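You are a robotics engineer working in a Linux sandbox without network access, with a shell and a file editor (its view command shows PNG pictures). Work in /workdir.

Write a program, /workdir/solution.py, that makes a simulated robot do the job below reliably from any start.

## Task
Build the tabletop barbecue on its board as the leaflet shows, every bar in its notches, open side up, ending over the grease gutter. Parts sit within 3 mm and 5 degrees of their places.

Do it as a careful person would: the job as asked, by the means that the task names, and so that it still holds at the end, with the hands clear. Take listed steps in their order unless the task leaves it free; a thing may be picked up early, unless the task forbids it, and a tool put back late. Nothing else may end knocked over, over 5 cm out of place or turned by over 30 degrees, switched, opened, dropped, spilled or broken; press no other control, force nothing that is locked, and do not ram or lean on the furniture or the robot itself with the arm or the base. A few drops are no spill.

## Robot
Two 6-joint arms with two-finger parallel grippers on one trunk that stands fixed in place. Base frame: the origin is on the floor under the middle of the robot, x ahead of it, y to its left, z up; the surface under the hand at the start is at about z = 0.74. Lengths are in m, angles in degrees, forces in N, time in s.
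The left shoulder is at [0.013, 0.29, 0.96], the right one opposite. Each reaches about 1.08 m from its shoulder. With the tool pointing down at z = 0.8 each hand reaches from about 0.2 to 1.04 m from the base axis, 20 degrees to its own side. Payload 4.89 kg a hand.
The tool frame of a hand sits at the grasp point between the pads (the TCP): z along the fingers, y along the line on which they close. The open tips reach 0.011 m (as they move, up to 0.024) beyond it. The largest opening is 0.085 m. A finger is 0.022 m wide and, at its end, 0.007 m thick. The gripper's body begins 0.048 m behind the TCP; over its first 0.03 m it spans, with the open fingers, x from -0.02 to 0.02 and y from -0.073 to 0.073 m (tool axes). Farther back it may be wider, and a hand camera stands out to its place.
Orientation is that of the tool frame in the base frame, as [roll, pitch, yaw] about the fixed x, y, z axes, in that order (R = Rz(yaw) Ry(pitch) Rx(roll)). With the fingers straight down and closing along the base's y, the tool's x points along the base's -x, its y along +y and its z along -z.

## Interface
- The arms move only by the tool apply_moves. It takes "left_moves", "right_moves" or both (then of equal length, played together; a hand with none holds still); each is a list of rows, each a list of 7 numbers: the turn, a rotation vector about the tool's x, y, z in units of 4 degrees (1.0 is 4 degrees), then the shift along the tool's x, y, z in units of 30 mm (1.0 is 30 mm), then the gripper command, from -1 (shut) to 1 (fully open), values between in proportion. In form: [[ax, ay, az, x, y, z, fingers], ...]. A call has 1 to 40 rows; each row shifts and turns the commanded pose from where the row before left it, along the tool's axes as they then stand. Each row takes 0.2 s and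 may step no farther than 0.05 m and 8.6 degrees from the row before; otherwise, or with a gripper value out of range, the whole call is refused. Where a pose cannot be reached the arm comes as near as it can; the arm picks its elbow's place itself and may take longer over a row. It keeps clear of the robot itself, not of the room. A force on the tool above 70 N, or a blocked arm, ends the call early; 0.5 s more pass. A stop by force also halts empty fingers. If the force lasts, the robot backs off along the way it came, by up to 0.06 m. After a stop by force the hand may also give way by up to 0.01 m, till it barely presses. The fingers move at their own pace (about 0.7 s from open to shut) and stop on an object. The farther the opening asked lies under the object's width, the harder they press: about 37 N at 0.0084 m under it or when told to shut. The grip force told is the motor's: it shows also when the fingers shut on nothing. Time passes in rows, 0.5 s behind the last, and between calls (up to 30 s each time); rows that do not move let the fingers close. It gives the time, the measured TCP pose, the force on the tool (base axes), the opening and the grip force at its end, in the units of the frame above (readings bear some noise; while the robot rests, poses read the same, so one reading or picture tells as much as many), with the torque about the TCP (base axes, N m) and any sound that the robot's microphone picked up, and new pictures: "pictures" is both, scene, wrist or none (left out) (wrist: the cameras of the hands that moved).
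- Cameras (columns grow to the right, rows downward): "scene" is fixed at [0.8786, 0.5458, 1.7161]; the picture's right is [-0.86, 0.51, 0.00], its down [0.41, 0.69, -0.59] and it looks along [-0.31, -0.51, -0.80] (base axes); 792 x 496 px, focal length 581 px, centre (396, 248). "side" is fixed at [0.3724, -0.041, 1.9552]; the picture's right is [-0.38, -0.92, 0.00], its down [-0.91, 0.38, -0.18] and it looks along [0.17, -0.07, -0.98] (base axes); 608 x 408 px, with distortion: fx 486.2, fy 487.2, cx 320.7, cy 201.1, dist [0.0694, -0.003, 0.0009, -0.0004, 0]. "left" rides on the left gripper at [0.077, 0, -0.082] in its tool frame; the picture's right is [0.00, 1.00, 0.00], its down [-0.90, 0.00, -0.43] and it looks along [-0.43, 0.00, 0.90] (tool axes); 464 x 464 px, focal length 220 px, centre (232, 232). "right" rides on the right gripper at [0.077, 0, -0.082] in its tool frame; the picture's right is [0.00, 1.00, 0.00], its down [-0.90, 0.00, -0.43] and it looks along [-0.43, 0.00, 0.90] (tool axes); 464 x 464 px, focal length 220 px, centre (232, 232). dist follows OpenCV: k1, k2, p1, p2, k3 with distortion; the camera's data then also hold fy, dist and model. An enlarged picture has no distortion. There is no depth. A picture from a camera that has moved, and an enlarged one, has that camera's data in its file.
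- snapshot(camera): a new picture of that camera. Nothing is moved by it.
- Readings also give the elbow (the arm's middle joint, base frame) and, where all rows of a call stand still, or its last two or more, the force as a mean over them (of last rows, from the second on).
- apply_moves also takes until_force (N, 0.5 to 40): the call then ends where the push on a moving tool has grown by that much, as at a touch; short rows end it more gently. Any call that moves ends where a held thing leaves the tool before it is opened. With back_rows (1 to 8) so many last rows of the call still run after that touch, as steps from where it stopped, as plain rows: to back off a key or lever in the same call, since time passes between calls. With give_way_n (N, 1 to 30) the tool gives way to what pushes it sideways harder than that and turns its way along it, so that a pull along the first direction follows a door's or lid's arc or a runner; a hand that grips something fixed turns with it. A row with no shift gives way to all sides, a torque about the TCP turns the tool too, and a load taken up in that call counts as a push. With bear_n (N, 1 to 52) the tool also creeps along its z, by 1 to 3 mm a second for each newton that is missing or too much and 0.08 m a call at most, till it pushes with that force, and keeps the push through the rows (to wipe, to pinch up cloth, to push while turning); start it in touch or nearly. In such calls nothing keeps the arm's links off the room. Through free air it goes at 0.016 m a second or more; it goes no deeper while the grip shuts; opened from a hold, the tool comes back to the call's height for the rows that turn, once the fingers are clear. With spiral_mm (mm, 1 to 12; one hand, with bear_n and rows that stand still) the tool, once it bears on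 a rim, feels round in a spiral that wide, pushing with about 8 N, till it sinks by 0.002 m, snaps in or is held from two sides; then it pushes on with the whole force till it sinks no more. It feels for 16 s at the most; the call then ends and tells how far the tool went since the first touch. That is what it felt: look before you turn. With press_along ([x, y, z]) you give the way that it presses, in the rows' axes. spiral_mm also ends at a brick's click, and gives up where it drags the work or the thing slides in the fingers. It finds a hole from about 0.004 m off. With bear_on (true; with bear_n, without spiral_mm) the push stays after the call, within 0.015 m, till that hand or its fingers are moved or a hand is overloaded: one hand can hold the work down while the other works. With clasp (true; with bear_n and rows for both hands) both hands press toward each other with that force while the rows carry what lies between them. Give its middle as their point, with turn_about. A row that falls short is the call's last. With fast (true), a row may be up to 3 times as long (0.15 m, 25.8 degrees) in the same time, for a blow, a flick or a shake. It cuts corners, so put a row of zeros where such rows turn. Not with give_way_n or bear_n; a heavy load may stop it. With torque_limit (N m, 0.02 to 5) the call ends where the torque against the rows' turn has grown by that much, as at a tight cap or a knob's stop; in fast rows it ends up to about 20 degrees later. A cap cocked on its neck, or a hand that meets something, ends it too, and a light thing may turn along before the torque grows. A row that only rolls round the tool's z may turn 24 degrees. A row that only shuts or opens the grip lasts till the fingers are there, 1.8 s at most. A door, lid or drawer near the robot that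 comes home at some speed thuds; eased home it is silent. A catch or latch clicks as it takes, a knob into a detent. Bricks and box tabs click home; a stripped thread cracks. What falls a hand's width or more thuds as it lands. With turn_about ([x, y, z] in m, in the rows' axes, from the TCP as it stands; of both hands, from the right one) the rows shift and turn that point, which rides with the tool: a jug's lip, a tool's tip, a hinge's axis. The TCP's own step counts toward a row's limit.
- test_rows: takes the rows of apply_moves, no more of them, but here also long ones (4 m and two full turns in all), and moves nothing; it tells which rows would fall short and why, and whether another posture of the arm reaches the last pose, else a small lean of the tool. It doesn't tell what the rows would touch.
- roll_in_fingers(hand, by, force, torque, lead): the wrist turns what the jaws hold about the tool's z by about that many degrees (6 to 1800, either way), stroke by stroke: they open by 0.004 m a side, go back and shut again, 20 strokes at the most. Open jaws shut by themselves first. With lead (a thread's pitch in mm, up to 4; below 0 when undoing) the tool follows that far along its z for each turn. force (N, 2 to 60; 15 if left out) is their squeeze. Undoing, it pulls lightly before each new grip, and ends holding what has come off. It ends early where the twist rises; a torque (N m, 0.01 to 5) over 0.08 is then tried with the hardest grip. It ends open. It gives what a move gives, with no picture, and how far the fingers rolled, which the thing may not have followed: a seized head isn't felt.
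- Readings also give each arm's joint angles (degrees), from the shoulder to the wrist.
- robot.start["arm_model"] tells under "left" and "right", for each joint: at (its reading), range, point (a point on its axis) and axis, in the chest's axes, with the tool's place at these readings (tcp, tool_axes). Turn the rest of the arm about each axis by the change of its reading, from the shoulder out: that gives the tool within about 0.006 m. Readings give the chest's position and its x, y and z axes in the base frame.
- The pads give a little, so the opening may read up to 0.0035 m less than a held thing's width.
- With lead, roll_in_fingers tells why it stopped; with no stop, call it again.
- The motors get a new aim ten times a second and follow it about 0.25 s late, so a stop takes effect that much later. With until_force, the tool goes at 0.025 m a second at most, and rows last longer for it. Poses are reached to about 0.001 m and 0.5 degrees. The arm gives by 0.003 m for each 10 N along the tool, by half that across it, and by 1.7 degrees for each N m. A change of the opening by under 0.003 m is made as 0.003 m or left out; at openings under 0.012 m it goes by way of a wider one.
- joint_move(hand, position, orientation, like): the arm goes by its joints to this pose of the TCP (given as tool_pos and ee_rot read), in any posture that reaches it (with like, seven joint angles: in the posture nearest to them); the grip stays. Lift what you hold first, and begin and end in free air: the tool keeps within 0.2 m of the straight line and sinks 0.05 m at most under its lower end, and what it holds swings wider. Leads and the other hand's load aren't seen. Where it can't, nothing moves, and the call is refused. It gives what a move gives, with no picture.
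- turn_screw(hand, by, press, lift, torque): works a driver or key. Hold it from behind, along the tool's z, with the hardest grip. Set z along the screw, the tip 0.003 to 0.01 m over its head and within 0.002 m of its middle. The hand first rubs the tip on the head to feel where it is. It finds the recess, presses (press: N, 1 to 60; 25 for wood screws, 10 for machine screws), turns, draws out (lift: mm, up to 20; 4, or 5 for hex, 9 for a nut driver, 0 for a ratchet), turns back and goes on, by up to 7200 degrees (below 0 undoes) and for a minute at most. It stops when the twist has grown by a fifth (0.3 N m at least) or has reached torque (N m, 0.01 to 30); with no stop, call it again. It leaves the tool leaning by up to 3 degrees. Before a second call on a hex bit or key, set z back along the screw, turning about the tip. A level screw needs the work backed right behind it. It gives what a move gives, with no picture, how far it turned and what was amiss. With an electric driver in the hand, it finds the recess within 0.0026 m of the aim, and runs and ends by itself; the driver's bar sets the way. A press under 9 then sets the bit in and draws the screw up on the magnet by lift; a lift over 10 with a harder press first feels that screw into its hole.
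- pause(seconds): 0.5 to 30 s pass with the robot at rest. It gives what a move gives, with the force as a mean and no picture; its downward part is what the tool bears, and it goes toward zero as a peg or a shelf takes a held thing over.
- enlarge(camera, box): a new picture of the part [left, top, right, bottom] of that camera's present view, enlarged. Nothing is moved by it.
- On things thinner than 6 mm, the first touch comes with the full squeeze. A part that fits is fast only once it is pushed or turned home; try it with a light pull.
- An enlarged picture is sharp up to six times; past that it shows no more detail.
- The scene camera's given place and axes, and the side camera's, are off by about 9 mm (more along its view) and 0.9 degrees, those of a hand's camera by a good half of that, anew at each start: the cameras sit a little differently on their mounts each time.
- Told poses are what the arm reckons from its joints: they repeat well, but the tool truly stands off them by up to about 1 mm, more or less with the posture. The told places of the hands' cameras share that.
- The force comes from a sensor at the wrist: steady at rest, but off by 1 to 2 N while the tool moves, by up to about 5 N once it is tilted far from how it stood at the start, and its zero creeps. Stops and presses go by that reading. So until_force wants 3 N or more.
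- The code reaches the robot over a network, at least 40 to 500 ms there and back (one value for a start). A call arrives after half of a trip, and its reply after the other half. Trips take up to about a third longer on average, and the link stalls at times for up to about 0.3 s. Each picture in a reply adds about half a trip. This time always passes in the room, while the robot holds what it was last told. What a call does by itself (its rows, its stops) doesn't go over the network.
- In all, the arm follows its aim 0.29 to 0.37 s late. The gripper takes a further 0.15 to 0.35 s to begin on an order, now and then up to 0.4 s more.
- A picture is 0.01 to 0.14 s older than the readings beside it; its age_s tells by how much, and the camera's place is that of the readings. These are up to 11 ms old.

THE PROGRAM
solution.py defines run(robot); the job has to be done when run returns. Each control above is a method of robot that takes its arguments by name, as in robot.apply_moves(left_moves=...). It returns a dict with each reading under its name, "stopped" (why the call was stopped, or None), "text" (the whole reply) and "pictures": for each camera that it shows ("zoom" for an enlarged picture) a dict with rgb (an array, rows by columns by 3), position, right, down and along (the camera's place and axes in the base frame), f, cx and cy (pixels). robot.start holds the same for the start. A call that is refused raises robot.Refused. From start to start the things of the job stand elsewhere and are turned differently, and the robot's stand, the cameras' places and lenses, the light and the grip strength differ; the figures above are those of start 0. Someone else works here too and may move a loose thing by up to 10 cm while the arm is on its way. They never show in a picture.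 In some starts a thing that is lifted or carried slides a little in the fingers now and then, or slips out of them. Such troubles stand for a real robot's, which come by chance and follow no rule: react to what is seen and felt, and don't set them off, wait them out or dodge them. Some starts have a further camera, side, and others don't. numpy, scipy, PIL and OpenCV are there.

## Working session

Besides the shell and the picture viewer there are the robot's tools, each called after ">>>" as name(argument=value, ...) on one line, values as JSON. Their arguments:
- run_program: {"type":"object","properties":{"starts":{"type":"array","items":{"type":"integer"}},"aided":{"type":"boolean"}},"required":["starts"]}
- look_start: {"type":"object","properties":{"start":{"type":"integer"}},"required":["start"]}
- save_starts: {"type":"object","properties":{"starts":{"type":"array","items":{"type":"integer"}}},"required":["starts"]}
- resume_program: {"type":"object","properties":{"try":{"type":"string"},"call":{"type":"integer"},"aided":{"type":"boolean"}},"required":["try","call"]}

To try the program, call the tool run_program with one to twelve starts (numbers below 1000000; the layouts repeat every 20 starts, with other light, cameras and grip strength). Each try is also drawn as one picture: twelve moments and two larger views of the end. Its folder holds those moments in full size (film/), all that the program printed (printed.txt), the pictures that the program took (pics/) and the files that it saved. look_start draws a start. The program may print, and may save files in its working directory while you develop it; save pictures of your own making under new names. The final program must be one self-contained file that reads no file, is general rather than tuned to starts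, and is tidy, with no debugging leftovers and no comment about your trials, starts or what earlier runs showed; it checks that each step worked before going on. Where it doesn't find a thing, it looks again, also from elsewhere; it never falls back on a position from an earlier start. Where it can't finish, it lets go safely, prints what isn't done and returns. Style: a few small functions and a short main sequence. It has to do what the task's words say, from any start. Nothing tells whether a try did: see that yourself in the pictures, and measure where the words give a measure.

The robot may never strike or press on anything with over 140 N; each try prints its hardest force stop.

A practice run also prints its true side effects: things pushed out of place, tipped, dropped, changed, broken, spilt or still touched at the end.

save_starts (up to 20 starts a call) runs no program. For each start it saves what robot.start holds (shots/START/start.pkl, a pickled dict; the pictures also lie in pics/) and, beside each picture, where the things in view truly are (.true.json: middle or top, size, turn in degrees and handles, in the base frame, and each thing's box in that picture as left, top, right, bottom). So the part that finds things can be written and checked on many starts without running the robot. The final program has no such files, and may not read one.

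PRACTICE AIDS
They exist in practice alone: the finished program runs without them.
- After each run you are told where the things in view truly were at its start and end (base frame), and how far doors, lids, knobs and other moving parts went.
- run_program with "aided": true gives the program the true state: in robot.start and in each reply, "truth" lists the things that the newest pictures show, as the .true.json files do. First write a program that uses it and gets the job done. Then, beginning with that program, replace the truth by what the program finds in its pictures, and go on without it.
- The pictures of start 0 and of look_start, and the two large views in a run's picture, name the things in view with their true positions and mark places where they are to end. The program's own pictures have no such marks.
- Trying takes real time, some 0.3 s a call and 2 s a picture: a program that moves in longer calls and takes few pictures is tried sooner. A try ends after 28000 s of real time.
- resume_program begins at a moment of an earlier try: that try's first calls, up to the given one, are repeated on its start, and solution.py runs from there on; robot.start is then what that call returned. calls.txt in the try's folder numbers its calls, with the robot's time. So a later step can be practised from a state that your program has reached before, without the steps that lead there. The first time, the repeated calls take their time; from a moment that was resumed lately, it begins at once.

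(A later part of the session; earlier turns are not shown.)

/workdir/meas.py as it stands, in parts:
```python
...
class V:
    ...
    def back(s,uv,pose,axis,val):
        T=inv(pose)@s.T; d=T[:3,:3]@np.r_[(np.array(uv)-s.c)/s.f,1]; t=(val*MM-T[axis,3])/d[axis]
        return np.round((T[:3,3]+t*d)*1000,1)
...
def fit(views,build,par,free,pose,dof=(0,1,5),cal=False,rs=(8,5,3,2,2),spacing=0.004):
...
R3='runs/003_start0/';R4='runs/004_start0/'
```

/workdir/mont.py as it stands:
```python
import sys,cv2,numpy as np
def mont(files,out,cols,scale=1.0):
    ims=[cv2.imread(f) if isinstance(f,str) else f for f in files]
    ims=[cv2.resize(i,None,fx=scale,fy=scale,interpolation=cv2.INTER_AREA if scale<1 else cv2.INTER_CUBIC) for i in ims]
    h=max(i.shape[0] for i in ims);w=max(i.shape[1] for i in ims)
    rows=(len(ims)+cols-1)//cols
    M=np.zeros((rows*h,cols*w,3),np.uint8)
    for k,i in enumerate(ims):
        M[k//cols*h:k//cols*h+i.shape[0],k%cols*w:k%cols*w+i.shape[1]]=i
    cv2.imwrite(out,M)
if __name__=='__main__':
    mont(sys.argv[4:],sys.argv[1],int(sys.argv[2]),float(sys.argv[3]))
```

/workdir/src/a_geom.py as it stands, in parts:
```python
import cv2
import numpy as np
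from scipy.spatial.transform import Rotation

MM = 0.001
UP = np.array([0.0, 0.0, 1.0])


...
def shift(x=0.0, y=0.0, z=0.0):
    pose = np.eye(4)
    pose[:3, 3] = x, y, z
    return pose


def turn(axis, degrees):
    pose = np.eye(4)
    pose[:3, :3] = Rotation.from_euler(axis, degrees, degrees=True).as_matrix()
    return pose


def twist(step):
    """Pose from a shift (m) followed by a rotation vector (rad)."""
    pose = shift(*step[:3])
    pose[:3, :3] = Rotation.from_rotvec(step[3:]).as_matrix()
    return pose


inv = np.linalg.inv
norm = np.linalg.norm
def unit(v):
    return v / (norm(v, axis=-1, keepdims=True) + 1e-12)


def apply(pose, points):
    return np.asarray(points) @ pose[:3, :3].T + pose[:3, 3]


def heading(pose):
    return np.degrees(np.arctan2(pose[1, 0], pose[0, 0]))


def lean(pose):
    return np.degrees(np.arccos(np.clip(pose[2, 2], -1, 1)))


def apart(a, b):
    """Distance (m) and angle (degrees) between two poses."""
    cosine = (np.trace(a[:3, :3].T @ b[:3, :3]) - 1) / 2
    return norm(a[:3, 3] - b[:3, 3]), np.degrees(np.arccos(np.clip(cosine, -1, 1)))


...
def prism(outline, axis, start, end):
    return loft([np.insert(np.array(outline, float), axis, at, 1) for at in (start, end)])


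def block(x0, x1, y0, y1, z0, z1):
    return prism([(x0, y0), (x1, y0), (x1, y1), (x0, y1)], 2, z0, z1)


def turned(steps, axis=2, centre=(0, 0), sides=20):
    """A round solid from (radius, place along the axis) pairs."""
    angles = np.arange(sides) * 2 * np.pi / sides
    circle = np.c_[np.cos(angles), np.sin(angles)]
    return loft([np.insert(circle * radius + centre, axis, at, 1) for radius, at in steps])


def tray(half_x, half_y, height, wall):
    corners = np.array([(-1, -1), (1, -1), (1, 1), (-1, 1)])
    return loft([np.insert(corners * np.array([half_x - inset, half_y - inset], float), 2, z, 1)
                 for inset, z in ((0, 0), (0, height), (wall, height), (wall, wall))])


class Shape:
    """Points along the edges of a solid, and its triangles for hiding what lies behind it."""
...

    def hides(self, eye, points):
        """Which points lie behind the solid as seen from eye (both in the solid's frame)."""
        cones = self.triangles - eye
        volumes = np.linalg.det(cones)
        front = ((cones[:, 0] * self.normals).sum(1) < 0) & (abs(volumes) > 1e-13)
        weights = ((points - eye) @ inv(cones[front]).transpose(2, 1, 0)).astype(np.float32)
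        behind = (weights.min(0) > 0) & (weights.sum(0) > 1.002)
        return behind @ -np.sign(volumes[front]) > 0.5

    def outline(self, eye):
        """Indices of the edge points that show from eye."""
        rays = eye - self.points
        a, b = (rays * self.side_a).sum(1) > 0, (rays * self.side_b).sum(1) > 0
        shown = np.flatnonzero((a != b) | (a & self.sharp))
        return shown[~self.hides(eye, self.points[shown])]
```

View /workdir/v/a.png

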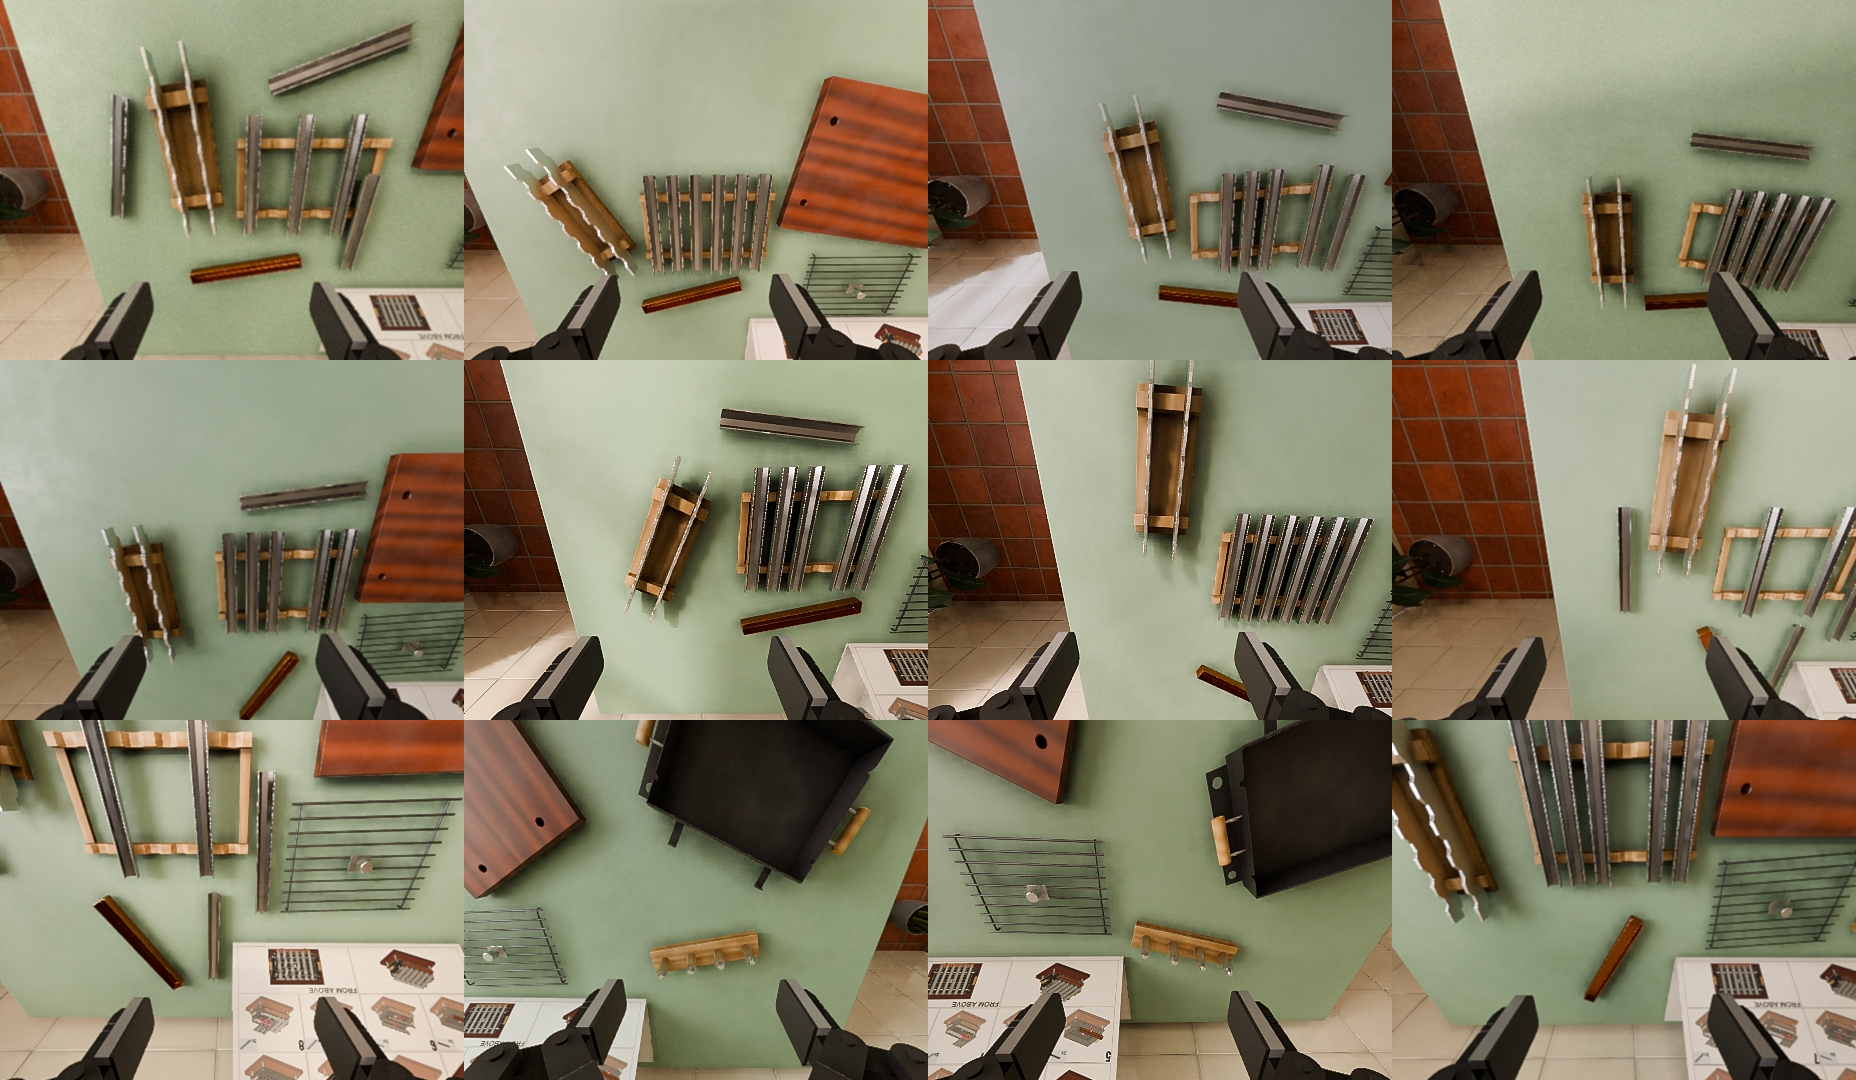

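```bash
cd /workdir; cat > m4.py <<'E'
from meas import *
MIX[0]=0
v=V('runs/002_start0/leaf.pkl','left'); I=np.eye(4)
w=V(R3+'leaf3.pkl','left'); w2=V(R3+'leaf2.pkl','left')
def tri(obs):
    A=np.zeros((3,3));b=np.zeros(3)
    for v,uv in obs:
        d=unit(v.T[:3,:3]@np.r_[(np.array(uv)-v.c)/v.f,1]); P=np.eye(3)-np.outer(d,d); A+=P;b+=P@v.T[:3,3]
    return np.linalg.solve(A,b).round(4)
for z in (740,744):
    a=v.back((60,115),I,2,z);b=v.back((353.3,110),I,2,z); print(a,b,norm(a-b))
    T=shift(*(a+b)/2000)@turn('z',np.degrees(np.arctan2(*(a-b)[1::-1])))
    h=norm(a-b)/2; print(v.back((47,330.5),T,0,h), w.back((463-36/1.6,463-176/1.6),T,0,-h), w2.back((463-(1417-742)/1.6,463-170/1.6),T,0,h))
print(apply(inv(T),tri([(v,(47,330.5)),(w2,(463-(1417-742)/1.6,463-170/1.6))])))
print('table far edge',v.back((20,208),I,2,740))
def grate(a,p,z,r,cx,cl,cz,px,py,pz,kr,k0,k1):
    f=[]
    for i in range(10): f+=turned([(r,-a),(r,a)],0,((i-4.5)*p,z),12)
    for s in (-1,1): f+=turned([(r,-cl),(r,cl)],1,(s*cx,cz),12)
    return f+block(-px,px,-py,py,pz-1.5,pz)+turned([(kr,k0),(kr,k1)])
q=dict(a=105,p=16.33,z=13.5,r=1.5,cx=93,cl=72,cz=10.5,px=14,py=11,pz=16.5,kr=8,k0=24,k1=38)
vs=[V(R3+f'grate{i}.pkl','right') for i in range(3)]; G=shift(0.761,-0.031,0.74)@turn('z',-95)
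q,G,sh=fit(vs,grate,q,list(q),G,rs=(5,4,3,2))
v=V(R3+'grate1.pkl','right'); print('foot',v.back((10,135),G,2,0),v.back((8,153),G,2,10))
v=V(R3+'bars0.pkl','right');A=shift(0.6222,-0.3607,0.74)@turn('z',-1.55); print([v.back(q,A,2,z).tolist() for q,z in (((41,121),18),((438,337),18),((47,200),8),((432,200),8))])
v=V(R4+'hand1.pkl','right'); cv2.imwrite('v/a.png',cv2.resize(v.rgb[150:420,120:360,::-1],None,fx=3,fy=3,interpolation=cv2.INTER_CUBIC))
E
python3 m4.py
```

```text
[ 869.9 -287.   740. ] [863.9 139.7 740. ] 426.7421821193682
[213.4 155.2 264.7] [-213.4  155.5  263.2] [213.4 153.1 264.8]
[ 867.9 -283.9  744. ] [861.9 137.6 744. ] 421.54270246322614
[210.8 153.2 261.4] [-210.8  153.6  260.2] [210.8 151.2 261.8]
[0.21216196 0.1538958  0.2612    ]
table far edge [1077.2 -512.1  740. ]
med res 0.156 3064 {'a': 104.67, 'p': 16.21, 'z': 15.03, 'r': 1.5, 'cx': 92.85, 'cl': 72.34, 'cz': 12.05, 'px': 14.17, 'py': 10.71, 'pz': 16.46, 'kr': 7.79, 'k0': 24.45, 'k1': 38.34} [ 0.7597 -0.0304  0.74  ] -95.07 0.0
foot [ 94.3 -69.7   0. ] [ 92.8 -71.8  10. ]
[[-60.0, -111.1, 18.0], [61.2, 111.6, 18.0], [-16.2, -111.4, 8.0], [-16.0, 111.7, 8.0]]
```

View /workdir/v/a.png

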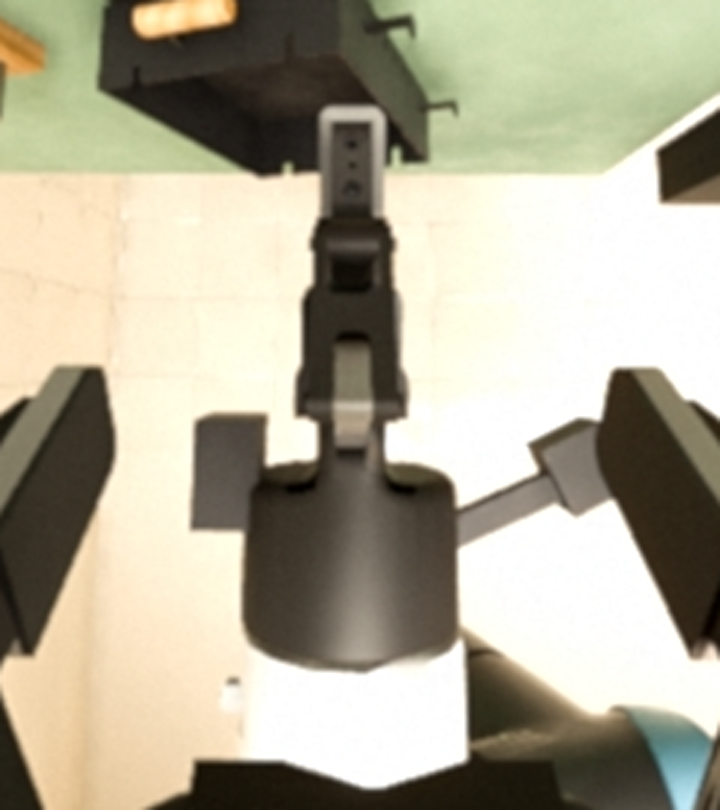

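```bash
cd /workdir
cat > src/b_parts.py <<'E'


# ---------------------------------------------------------------- the parts

class Kind(Shape):
    """A kind of thing. Its origin is the middle of its underside and x runs along its length.

    tint: how much redder than the table it looks; level: height (mm) of its clearest edges;
    twins: the turns that leave it looking the same.
    """

    def __init__(self, name, faces, tint, level, twins=(np.eye(4), turn("z", 180))):
        super().__init__(faces)
        self.name, self.tint, self.level, self.twins = name, tint, level * MM, twins
        self.low, self.high = self.corners.min(0), self.corners.max(0)
        self.middle = shift(z=self.high[2] / 2)
        random = np.random.default_rng(0)
        a, b, c = self.triangles.transpose(1, 0, 2)
        areas = np.maximum((np.cross(b - a, c - a) * self.normals).sum(1), 0)
        picks = random.choice(len(areas), 600, p=areas / areas.sum())
        spots = (random.dirichlet((1, 1, 1), 600)[:, :, None] * self.triangles[picks]).sum(1)
        solid = self.hides(np.array([0.1, 0.2, 9.0]), spots - 0.3 * MM * self.normals[picks], 1e-6)
        solid &= self.hides(np.array([0.1, 9.0, 0.2]), spots - 0.3 * MM * self.normals[picks], 1e-6)
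        self.spots, self.spot_normals = spots[solid], self.normals[picks][solid]
        along = abs(self.tangents).argmax(1)
        self.rarity = np.bincount(along, self.lengths, 3)[along] ** -0.5


HOLES = [(x, y) for x in (-126, 126) for y in (-60, 60)]
NOTCHES = [-90, -54, -18, 18, 54, 90]


def board_faces():
    faces = block(-149.7, 149.7, -109.7, 109.7, 0, 24)
    for hole in HOLES:
        faces += turned([(5.6, 23.9), (5.6, 24)], centre=hole, sides=12)
    return faces


def firebox_faces():
    faces = tray(112, 82, 58, 2)
    hook = [(-82, 23), (-114, 23), (-114, 34), (-111, 34), (-111, 26), (-82, 26)]
    for side in (-1, 1):
        faces += block(side * 112, side * 138, -74, 74, 0, 2)
        faces += prism(hook, 0, side * 70 - 6, side * 70 + 6)
        faces += turned([(8, -28), (8, 28)], 1, (side * 140, 36), 16)
    for hole in HOLES:
        faces += turned([(6, 1.9), (6, 2)], centre=hole, sides=12)
    return faces


def grate_faces():
    faces = block(-14, 14, -11, 11, 15, 16.5) + turned([(8, 24), (8, 38)])
    for i in range(10):
        faces += turned([(1.5, -105), (1.5, 105)], 0, ((i - 4.5) * 16.25, 15), 12)
    for x in (-93, 93):
        faces += turned([(1.5, -72), (1.5, 72)], 1, (x, 12), 12)
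        for y in (-70, 70):
            faces += block(x - 1.2, x + 1.2, y - 1.2, y + 1.2, 0, 11)
    return faces


def rail_faces():
    half = [(105, 0), (109, 4), (109, 8.5), (122, 8.5), (122, 34)]
    for x in NOTCHES[:2:-1]:
        half += [(x + 11.5, 34), (x + 4.7, 27), (x - 4.7, 27), (x - 11.5, 34)]
    return prism(half + [(-x, z) for x, z in half[::-1]], 1, -2, 2)


def bar_faces():
    half = [(4, 0), (10, 6), (10, 16), (8.8, 16), (8.8, 6.5), (3.5, 1.2)]
    return prism(half + [(-y, z) for y, z in half[::-1]], 0, -92, 92)


def leg_faces():
    return turned([(3.4, 0), (5, 2.5), (5, 12), (8, 12), (8, 54), (5, 54), (5, 63.5), (3.4, 66)], sides=24)


def rack_faces():
    faces = []
    for side in (-1, 1):
        faces += block(side * 48, side * 61, -111, 111, 0, 18) + block(-48, 48, side * 99, side * 111, 0, 8)
    return faces


def stand_faces():
    return block(-88, 88, -40, 40, 0, 12) + block(-78, -62, -40, 40, 12, 26) + block(62, 78, -40, 40, 12, 26)


STEEL, WOOD, RED, ANY = (0.1, 0.5), (0.25, 0.9), (0.5, 9), (-9, 9)
BOARD = Kind("board", board_faces(), (0.35, 9), 24)
LEG = Kind("leg", leg_faces(), ANY, 60)
FIREBOX = Kind("firebox", firebox_faces(), (0.04, 0.45), 58, [np.eye(4)])
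GRATE = Kind("coal grate", grate_faces(), ANY, 15)
GUTTER = Kind("grease gutter", tray(106, 12.5, 20, 1.2), RED, 16)
RAIL = Kind("notched rail", rail_faces(), ANY, 32)
BAR = Kind("grill bar", bar_faces(), STEEL, 12)
HOLDER = Kind("leg holder", block(-94.7, 94.7, -21.6, 21.6, 0, 20), WOOD, 20)
STAND = Kind("rail stand", stand_faces(), WOOD, 14)
RACK = Kind("bar rack", rack_faces(), WOOD, 14)
LEAFLET = Kind("leaflet", prism([(0, 0), (0, 3), (154, 262), (200, 0)], 1, -212, 212), (0.07, 0.4), 3, [np.eye(4)])


def tip_reach(opening):
    """How far the fingertips stand beyond the TCP at an opening."""
    return np.sqrt(0.05715 ** 2 - (opening / 2 - 0.0048) ** 2) - 0.0325


def hand_boxes(opening):
    """The gripper and its camera as boxes (x0, x1, y0, y1, z0, z1 in mm, tool frame)."""
    half, tip = opening / MM / 2, tip_reach(opening) / MM
    boxes = [(-20, 20, -60 - half / 3, 60 + half / 3, -100, -46), (-60, 100, -42, 42, -150, -84)]
    for side in (-1, 1):
        for wide, inner, outer, top, end in ((11, 0, 7, 38, 0), (7.5, 7, 13.5, 38, 6), (15, 0, 36, 72, 37),
                                             (18, 36, 46 - half / 3, 72, 46)):
            boxes.append((-wide, wide, *sorted((side * (half + inner), side * (half + outer))), tip - top, tip - end))
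    return np.array(boxes)


@functools.lru_cache(None)
def hand_shape(opening_mm):
    """What of the gripper can hide things from its own camera."""
    boxes = np.delete(hand_boxes(opening_mm * MM), 1, 0) + np.array([-1.5, 1.5, -0.1, 0.1, -1.5, 1.5])
    return Shape([face for box in boxes for face in block(*box)], spacing=1)
E
python3 - <<'E'
s=open('/workdir/src/a_geom.py').read()
s=s.replace("import cv2\n","import functools\n\nimport cv2\n").replace("from scipy.spatial","from scipy import fft\nfrom scipy.spatial")
s=s.replace("def hides(self, eye, points):","def hides(self, eye, points, slack=0.002):").replace("> 1.002)","> 1 + slack)")
s=s.replace("MM = 0.001\n","MM = 0.001\nTABLE = 0.74\n")
open('/workdir/src/a_geom.py','w').write(s)
E
cat > src/c_vision.py <<'E'


# ---------------------------------------------------------------- seeing

MOUNT = shift(0.077, 0, -0.082) @ turn("y", -25.42) @ turn("z", 90)
SLOPES = 12


def edge_field(image):
    """Edge strength (0 to 1) and doubled direction of a colour picture, as complex numbers."""
    slope = (cv2.Sobel(image, -1, 1, 0) + 1j * cv2.Sobel(image, -1, 0, 1)) / np.float32(8)
    light = cv2.GaussianBlur(image.mean(2), (0, 0), 2) + 25
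    field = (slope ** 2).sum(2) / light ** 2
    field = cv2.GaussianBlur(field.real, (0, 0), 0.6) + 1j * cv2.GaussianBlur(field.imag, (0, 0), 0.6)
    power = abs(field)
    return 1.2 * field / (power + 0.5 * cv2.GaussianBlur(power, (0, 0), 3) + 0.04 ** 2)


def sample(image, pixels, smooth=cv2.INTER_LINEAR):
    return cv2.remap(image, pixels.astype(np.float32), None, smooth, borderMode=cv2.BORDER_REPLICATE)


class View:
    """A picture from a hand's camera. It follows that hand's camera calibration."""

    def __init__(self, picture, hand, tool, opening):
        self.hand, self.tool, self.fingers = hand, tool, hand_shape(round(opening / MM))
        self.focal, self.centre = picture["f"], np.array([picture["cx"], picture["cy"]]) - 0.5
        self.image = cv2.GaussianBlur(picture["rgb"].astype(np.float32), (0, 0), 0.7)
        self.size = np.array(self.image.shape[1::-1])
        redness = np.log((self.image[..., 0] + 8) / (self.image[..., 1] + 8))
        green = redness[(redness < -0.02) & (self.image[..., 1] > 70)]
        self.tint = redness - (np.median(green) if len(green) > 2000 else -0.12)

    @property
    def camera(self):
        return self.tool @ self.hand.mount

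    @functools.cached_property
    def edges(self):
        """One map of edge strength for each direction."""
        field = edge_field(self.image)
        turns = np.exp(-2j * np.pi * np.arange(SLOPES) / SLOPES).astype(np.complex64)
        return np.array([np.clip(2 * (field * t).real - abs(field), 0, 1) * 255 for t in turns], np.uint8)

    def project(self, points):
        """Pixels of points that are given in the camera's frame."""
        return points[..., :2] / np.maximum(points[..., 2:], 0.005) * self.focal + self.centre

    def shows(self, points, others):
        pixels = self.project(apply(inv(self.camera), points))
        shown = ((pixels > 2) & (pixels < self.size - 3)).all(1)
        for shape, pose in [(self.fingers, self.tool), *others]:
            frame = self.project(apply(inv(self.camera) @ pose, shape.corners))
            doubt = shown & ((pixels > frame.min(0)) & (pixels < frame.max(0))).all(1)
            if doubt.any():
                shown[doubt] = ~shape.hides(apply(inv(pose), self.camera[:3, 3]), apply(inv(pose), points[doubt]))
        return shown


class Sketch:
    """The edges and surface spots of a thing that one view should show at a pose."""

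    def __init__(self, view, kind, pose, others, most=400):
        self.view, self.kind, seen = view, kind, inv(view.camera) @ pose
        eye = inv(seen)[:3, 3]
        index = kind.outline(eye, most)
        index = index[view.shows(apply(pose, kind.points[index]), [(kind, pose), *others])]
        self.points = kind.points[index]
        self.pixels = view.project(apply(seen, self.points))
        runs = view.project(apply(seen, self.points + kind.tangents[index] * kind.lengths[index, None])) - self.pixels
        self.along = unit(runs)
        self.across = self.along[:, ::-1] * (1, -1)
        self.slopes = np.round(np.arctan2(*self.across.T[::-1]) / np.pi * SLOPES).astype(int) % SLOPES
        self.weights = norm(runs, axis=1) * kind.rarity[index]
        spots = kind.spots[((unit(eye - kind.spots) * kind.spot_normals).sum(1) > 0.2)
                           & (kind.spot_normals @ pose[2, :3] > 0.5)][:most // 4]
        self.spots = spots[view.shows(apply(pose, spots), [(kind, pose), *others])]

    def support(self, poses, slack=0):
        """For each pose, the share of edges found in the picture and of spots with the right tint."""
        view = self.view
        seen = (inv(view.camera) @ poses).astype(np.float32)

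        def cells(points):
            pixels = view.project(points.astype(np.float32) @ seen[:, :3, :3].transpose(0, 2, 1) + seen[:, None, :3, 3])
            return np.clip(np.rint(pixels), 0, view.size - 1).astype(int).transpose(2, 0, 1)

        u, v = cells(self.points)
        found = view.edges[self.slopes, v, u]
        for step in (-slack, slack) if slack else ():
            du, dv = np.rint(self.across * step).astype(int).T
            found = np.maximum(found, view.edges[self.slopes, (v + dv) % view.size[1], (u + du) % view.size[0]])
        u, v = cells(self.spots)
        right = (view.tint[v, u] > self.kind.tint[0]) & (view.tint[v, u] < self.kind.tint[1])
        return np.array([found @ self.weights / self.weights.sum() / 255, (right.sum(1) + 0.5) / (len(self.spots) + 0.5)])

    def snap(self, reach):
        """Find the nearest picture edge across each drawn edge, within reach pixels."""
        steps = np.arange(-reach - 1, reach + 1.01, 0.5)
        lines = self.pixels[:, None] + self.across[:, None] * steps[:, None]
        colours = sum(sample(self.view.image, lines + s * self.along[:, None], cv2.INTER_CUBIC) for s in (-1.5, 0, 1.5))
        slope = norm(colours[:, 2:] - colours[:, :-2], axis=2) / (colours.mean((1, 2))[:, None] + 75)
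        before, at, after, steps = slope[:, :-2], slope[:, 1:-1], slope[:, 2:], steps[2:-2]
        merit = ((at > before) & (at >= after) & (at > 0.03)) * at / (at + 0.08)
        best = np.arange(len(at)), (merit * np.exp(-(1.3 * steps / reach) ** 2)).argmax(1)
        bend = np.minimum(before[best] - 2 * at[best] + after[best], -1e-6)
        offsets = steps[best[1]] + np.clip((before[best] - after[best]) / bend / 4, -0.5, 0.5)
        self.found, self.trust = self.pixels + self.across * offsets[:, None], merit[best]

    def misses(self, seen):
        return ((self.view.project(apply(seen, self.points)) - self.found) * self.across).sum(1)


def sketches_of(kind, pose, views, others, most=400):
    return [s for s in (Sketch(view, kind, pose, others, most) for view in views) if len(s.points) > 12]


def support(sketches, poses, slack=0):
    return np.average([s.support(poses, slack) for s in sketches], 0, [s.weights.sum() for s in sketches])


def likeness(kind, pose, views, others=()):
    """From 0 to 1: how well the views bear out that such a thing is at that pose."""
    sketches = sketches_of(kind, pose, views, others)
    if not sketches:
        return 0.0
    edges, tint = support(sketches, pose[None], 1)[:, 0]
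    return edges * min(1.0, 0.25 + tint)


def solve_step(sketches, seen_at, x, reach):
    """One robust Gauss-Newton step on x (in units of its leeway); seen_at(sketch, x) is the pose in the camera."""
    system, pull = np.eye(len(x)) * 4, x * 4
    for sketch in sketches:
        sketch.snap(reach)
        misses = sketch.misses(seen_at(sketch, x))
        slopes = np.array([sketch.misses(seen_at(sketch, x + dx)) - misses for dx in np.eye(len(x)) * 1e-3]) / 1e-3
        weights = sketch.trust / (1 + (3 * misses / reach) ** 2) * 150 * sketch.weights / sketch.weights.sum()
        system, pull = system + (slopes * weights) @ slopes.T, pull + (slopes * weights) @ misses
    return x - np.linalg.solve(system, pull)


def leeway(x=0, y=0, z=0, roll=0, pitch=0, yaw=0):
    """How far a pose may be off, from mm and degrees."""
    return np.r_[np.array([x, y, z]) * MM, np.radians([roll, pitch, yaw])]


def fit(kind, guess, views, room, others=(), pivot=None, crowd=600):
    """The pose near guess that matches the views best. room is its leeway in the pivot's frame."""
    pivot = guess @ kind.middle if pivot is None else pivot
    random, x = np.random.default_rng(0), np.zeros(6)

    def pose_at(x):
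        return pivot @ twist(x * room) @ inv(pivot) @ guess

    sketches = sketches_of(kind, guess, views, others, 200)
    if sketches and crowd:
        tries = np.vstack([x, random.uniform(-1, 1, (crowd, 6)), random.normal(0, 0.25, (crowd // 2, 6))])
        for spread in (0.25, 0.15, 0.08, 0.04, 0.02, 0):
            edges, tint = support(sketches, pose_at(tries))
            best = tries[np.argsort(0.01 * (tries ** 2 * (room > 0)).sum(1) - edges - 0.5 * tint)[:12]]
            tries = np.vstack([best, best.repeat(crowd // 24, 0) + random.normal(0, spread, (crowd // 24 * 12, 6))])
        x = best[0]
    for reach in (3, 2, 2):
        sketches = sketches_of(kind, pose_at(x), views, others)
        x = solve_step(sketches, lambda s, x: inv(s.view.camera) @ pose_at(x), x, reach)
    return pose_at(x)


def calibrate(hand, views, board):
    """Find how the hand's camera sits on its mount from views of the board; returns the board's pose."""
    room = np.r_[leeway(20, 20, 20, 2, 2, 2), leeway(30, 30, yaw=10)]
    x = np.zeros(12)

    def poses_at(x):
        return MOUNT @ twist((x * room)[:6]), board @ twist((x * room)[6:])

    def seen_at(sketch, x):
        mount, pose = poses_at(x)
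        return inv(sketch.view.tool @ mount) @ pose

    for reach in (20, 16, 12, 10, 8, 6, 4, 3, 2, 2):
        x = solve_step(sketches_of(BOARD, poses_at(x)[1], views, ()), seen_at, x, reach)
        hand.mount = poses_at(x)[0]
    return poses_at(x)[1]


class Chart:
    """The views merged into maps of the table seen from above, leaving out the things already known."""

    CELL, CORNER, CELLS = 2.5 * MM, np.array([0.2, -0.9]), (400, 720)

    def __init__(self, views):
        self.views, self.levels = views, {}

    def level(self, height):
        """Edges and tint as they are if everything lies at that height."""
        key = round(height / (6 * MM))
        if key not in self.levels:
            grid = np.dstack([*(np.indices(self.CELLS) * self.CELL + self.CORNER[:, None, None]),
                              np.full(self.CELLS, height)]).astype(np.float32)
            edges, tint, total = 0, 0, 1e-3
            for view in self.views:
                points = cv2.transform(grid, inv(view.camera)[:3])
                pixels = view.project(points)
                clear = np.zeros(view.size[::-1], np.float32)
                clear[3:-3, 3:-3] = 1
                for triangle in view.project(apply(inv(view.hand.mount), view.fingers.triangles)):
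                    cv2.fillConvexPoly(clear, triangle.astype(np.int32), 0)
                weight = sample(cv2.erode(clear, np.ones((9, 9))), pixels) / (points ** 2).sum(2) ** 4
                edges = edges + weight * edge_field(sample(view.image, pixels))
                tint, total = tint + weight * sample(view.tint, pixels), total + weight
            self.levels[key] = edges / total, tint / total
        return self.levels[key]

    def free(self, known):
        free = np.ones(self.CELLS, np.uint8)
        for kind, pose in known:
            for triangle in (apply(pose, kind.triangles)[..., :2] - self.CORNER) / self.CELL:
                cv2.fillConvexPoly(free, np.rint(triangle[:, ::-1]).astype(np.int32), 0)
        return cv2.erode(free, np.ones((3, 3)))

    def guesses(self, kind, rest, known, count):
        """The likeliest poses of a thing that lies as rest, shifted and turned about the vertical."""
        height = rest[2, 3] + kind.level if lean(rest) < 1 else apply(rest, kind.corners)[:, 2].max() - 2 * MM
        edges, tint = self.level(height)
        free = self.free(known)
        tinted = ((tint > kind.tint[0]) & (tint < kind.tint[1])) * free
        maps = fft.fft2(np.array([edges * free, tinted], np.complex64))
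        eye = apply(inv(rest), (0.01, 0.02, 9))
        index = kind.outline(eye, 2000)
        index = index[~kind.hides(eye, kind.points[index], 1e-4)]
        points, tangents = apply(rest, kind.points[index]), kind.tangents[index] @ rest[:3, :3].T
        strokes = -(tangents[:, 1] + 1j * tangents[:, 0]) ** 2 * kind.lengths[index] * kind.rarity[index]
        strokes *= np.exp(-((points[:, 2] - height) / 0.03) ** 2)
        spots = apply(rest, kind.spots[~kind.hides(eye, kind.spots, 1e-4)])
        spots = spots[spots[:, 2] < height + 0.05]
        best, best_yaw = np.full(self.CELLS, -9, np.float32), np.zeros(self.CELLS)
        for yaw in range(0, 360 // len(kind.twins) if lean(rest) < 1 else 360, 3):
            stamps = np.zeros((2, *self.CELLS), np.complex64)
            values = strokes / abs(strokes).sum() * np.exp(-2j * np.radians(yaw)), 0.5 / len(spots)
            for stamp, places, value in zip(stamps, (points, spots), values):
                np.add.at(stamp, tuple(np.rint(apply(turn("z", yaw), places)[:, :2].T / self.CELL).astype(int)), value)
            score = fft.ifft2((maps * fft.fft2(stamps).conj()).sum(0)).real
            best_yaw[score > best] = yaw
            best = np.maximum(best, score)
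        peaks = np.argwhere(best == cv2.dilate(best, np.ones((9, 9))))
        peaks = sorted(map(tuple, peaks), key=lambda cell: -best[cell])[:count]
        return [shift(*(self.CORNER + np.array(cell) * self.CELL)) @ turn("z", best_yaw[cell]) @ rest for cell in peaks]

    def best_views(self, kind, pose, count=3):
        points = apply(pose, kind.spots[:40])
        return sorted(self.views, key=lambda view: -view.shows(points, ()).sum()
                      / norm(view.camera[:3, 3] - pose[:3, 3]) ** 2)[:count]
E
python3 - <<'E'
s=open('/workdir/src/a_geom.py').read()
s=s[:s.index("    def outline")]+'''    def outline(self, eye, most):
        """Indices of up to most edge points that face eye as a crease or a contour."""
        rays = eye - self.points
        a, b = (rays * self.side_a).sum(1) > 0, (rays * self.side_b).sum(1) > 0
        index = np.flatnonzero((a != b) | (a & self.sharp))
        return index[np.linspace(0, len(index) - 1, min(most, len(index))).astype(int)]
'''
s=s.replace('''    """Pose from a shift (m) followed by a rotation vector (rad)."""
    pose = shift(*step[:3])
    pose[:3, :3] = Rotation.from_rotvec(step[3:]).as_matrix()
    return pose''','''    """The pose (or poses) for a shift (m) followed by a rotation vector (rad)."""
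    pose = np.tile(np.eye(4), (*step.shape[:-1], 1, 1))
    pose[..., :3, 3], pose[..., :3, :3] = step[..., :3], Rotation.from_rotvec(step[..., 3:]).as_matrix()
    return pose''')
open('/workdir/src/a_geom.py','w').write(s)
E
cat > off.py <<'E'
import pickle,glob,time,sys,types,os
os.environ['OMP_NUM_THREADS']=os.environ['OPENBLAS_NUM_THREADS']='1'
for f in sorted(glob.glob('/workdir/src/[a-y]_*.py')): exec(compile(open(f).read(),f,'exec'))
cv2.setNumThreads(1)
from mont import mont
KN={'grill board':BOARD,'grill leg':LEG,'black firebox':FIREBOX,'coal grate':GRATE,'copper grease gutter':GUTTER,'notched rail':RAIL,'grill bar':BAR}
def tpose(t):
    k=KN[t['name']]; T=shift(*t['centre'])@turn('z',t['yaw']+90*(k is BAR))@inv(k.middle)
    return k,T@shift(0,0.016*(k is FIREBOX),0)
def load(f,hand):
    p=pickle.load(open(f,'rb')); T=np.eye(4); T[:3,3],T[:3,:3]=p['tcp']; return View(p,hand,T,0.085)
def err(kind,pose,truth):
    c=[T for k,T in truth if k is kind]
    if not c: return pose[:2,3].round(3).tolist(),round(heading(pose))
    T=min(c,key=lambda T:apart(T,pose)[0]); m=180 if len(kind.twins)>1 else 360
    return (((pose@kind.middle)[:3,3]-(T@kind.middle)[:3,3])*1000).round(1).tolist(),round(float((heading(pose)-heading(T)+m/2)%m-m/2),1)
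def overlay(v,items,k=2,others=()):
    im=cv2.resize(np.clip(v.image[...,::-1],0,255).astype(np.uint8),None,fx=k,fy=k,interpolation=cv2.INTER_CUBIC)
    for kind,pose in items:
        for u in (Sketch(v,kind,pose,others,1000).pixels+0.5)*k-0.5:
            cv2.circle(im,tuple(int(x) for x in np.round(u*16)),12,(255,255,0),-1,cv2.LINE_AA,4)
    return im
E
cat > t1.py <<'E'
from off import *
for s in sys.argv[1:]:
    d=f'runs/005_start{s}/'; truth=[tpose(t) for t in pickle.load(open(d+'truth.pkl','rb'))]; t0=time.time()
    H={h:types.SimpleNamespace(mount=MOUNT) for h in ('left','right')}
    S={h:[load(d+f's_{h}{i}.pkl',H[h]) for i in range(8)] for h in H}
    b=Chart(S['left']).guesses(BOARD,shift(z=TABLE),[],1)[0]; print('==',s,'board',err(BOARD,b,truth),round(time.time()-t0,1))
    for h in H:
        vs=[load(d+f'c_{h}{i}.pkl',H[h]) for i in range(3)]+Chart(S[h]).best_views(BOARD,b)
        b=calibrate(H[h],vs,b); m=inv(MOUNT)@H[h].mount
        print(h,err(BOARD,b,truth),(m[:3,3]*1000).round(1),np.degrees(Rotation.from_matrix(m[:3,:3]).as_rotvec()).round(2),[round(float(likeness(BOARD,b,[v])),2) for v in vs],round(time.time()-t0,1))
    pickle.dump({h:H[h].mount for h in H},open(d+'mounts.pkl','wb'))
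    ch=Chart(S['left']+S['right']); known=[(BOARD,b)]
    for kind,zs,n,want in ((LEAFLET,[0],3,1),(FIREBOX,[0],2,1),(GRATE,[0],3,1),(GUTTER,[0],3,1),(STAND,[0],3,1),(HOLDER,[0],3,1),(BAR,[0,0.012],8,6),(RACK,[0],3,1)):
        out=[]
        for z in zs:
            for i,g in enumerate(ch.guesses(kind,shift(z=TABLE+z),known,n)):
              for g in ([g,g@turn('z',180)] if kind is FIREBOX else [g]):
                vs=ch.best_views(kind,g); p=fit(kind,g,vs,leeway(12,8,yaw=4),known,crowd=240); out.append((likeness(kind,p,vs,known),i,p))
        out.sort(key=lambda o:-o[0]); keep=[]
        for o in out:
            if kind is not BAR or all(abs((inv(k[2])@o[2])[1,3])>0.016 or abs((inv(k[2])@o[2])[0,3])>0.15 for k in keep): keep.append(o)
        print(kind.name,[(round(float(q),2),i,err(kind,p,truth)) for q,i,p in keep[:want+1]],round(time.time()-t0,1))
        known+=[(kind,o[2]) for o in keep[:want]]
    mont([overlay(v,known,1.5) for v in (S['right'][2],S['right'][6],S['left'][3])]+[cv2.cvtColor((abs(ch.level(0.756)[0])*230).astype(np.uint8),8)],f'v/t{s}.png',2)
E
python3 t1.py 21 37
```

```text
== 21 board ([1.5, -1.5, -0.0], -1.0) 0.7
left ([-0.1, 0.2, -0.0], 0.1) [-0.1 -2.4  4. ] [ 0.12  0.21 -0.1 ] [0.94, 0.95, 0.96, 0.94, 0.92, 0.89] 1.0
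right ([-0.2, 0.5, -0.0], 0.0) [ 0.5 -3.3 -1.4] [ 0.21 -0.15  0.13] [0.91, 0.94, 0.91, 0.93, 0.9, 0.82] 1.3
leaflet [(0.83, 0, ([0.87, 0.002], 0)), (0.54, 1, ([1.071, -0.003], 180))] 3.0
firebox [(0.78, 0, ([0.0, 1.1, -0.0], -0.5)), (0.74, 0, ([0.0, 1.2, -0.0], 179.6))] 4.5
coal grate [(0.69, 0, ([0.4, 0.1, -0.0], 0.2)), (0.59, 1, ([-15.8, 1.3, -0.0], 0.2))] 5.7
grease gutter [(0.72, 0, ([-1.4, 0.5, 0.0], -0.1)), (0.45, 1, ([-285.8, -314.5, 0.0], 80.0))] 6.3
rail stand [(0.46, 1, ([0.489, -0.74], -1)), (0.43, 0, ([0.411, -0.737], -3))] 6.8
leg holder [(0.71, 1, ([0.84, 0.32], 61)), (0.45, 0, ([0.72, -0.721], 0))] 7.9
grill bar [(0.7, 1, ([0.7, 0.5, 0.0], -0.1)), (0.67, 1, ([-0.5, -0.3, 1.0], 2.7)), (0.66, 0, ([-0.1, 0.6, 0.0], -0.3)), (0.61, 2, ([-0.0, 1.1, 0.0], -0.2)), (0.6, 2, ([-42.9, -64.0, -12.0], 6.9)), (0.49, 3, ([355.8, 666.2, -11.0], 89.2)), (0.36, 5, ([213.8, -224.0, 12.0], -75.0))] 10.0
bar rack [(0.36, 0, ([0.738, 0.759], 90)), (0.31, 2, ([0.766, -0.81], 0))] 10.5
== 37 board ([-5.5, -3.5, 0.0], 1.0) 0.7
left ([-0.6, 0.3, 0.0], -0.5) [ 6.3  1.9 -1.4] [-0.46 -0.25 -0.21] [0.91, 0.91, 0.94, 0.92, 0.92, 0.94] 1.1
right ([-0.2, 0.4, 0.0], -0.5) [ 0.  -0.9  1.8] [-0.19 -0.12  0.05] [0.93, 0.94, 0.95, 0.9, 0.87, 0.78] 1.4
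leaflet [(0.93, 0, ([0.915, 0.152], 0)), (0.73, 2, ([1.115, 0.151], 179))] 2.8
firebox [(0.78, 0, ([-0.5, -0.1, 0.0], 0.1)), (0.74, 0, ([-0.6, -0.1, 0.0], 180.0))] 4.2
coal grate [(0.7, 0, ([0.0, -0.1, 0.0], -0.5)), (0.64, 1, ([-16.2, -0.6, 0.0], -0.5))] 5.2
grease gutter [(0.76, 0, ([1.3, 0.2, 0.0], -0.3)), (0.55, 1, ([-514.5, -342.9, 0.0], -28.6))] 5.7
rail stand [(0.48, 0, ([0.408, -0.59], 0)), (0.47, 2, ([0.457, -0.59], 0))] 6.1
leg holder [(0.61, 2, ([0.667, -0.697], 90)), (0.48, 0, ([0.739, -0.625], 0))] 7.1
grill bar [(0.77, 1, ([0.1, -0.0, 0.0], -0.1)), (0.73, 4, ([-0.1, -0.0, 0.0], 0.1)), (0.7, 1, ([0.5, -0.0, -0.0], -0.3)), (0.67, 2, ([0.4, 0.2, -0.0], -0.5)), (0.64, 0, ([41.0, 548.4, -0.0], 85.6)), (0.59, 3, ([-109.5, -100.6, -12.0], -5.2)), (0.47, 6, ([373.7, 626.1, 0.0], 86.7))] 9.1
bar rack [(0.33, 1, ([0.785, -0.662], 0)), (0.3, 0, ([0.793, -0.85], -2))] 9.6
```

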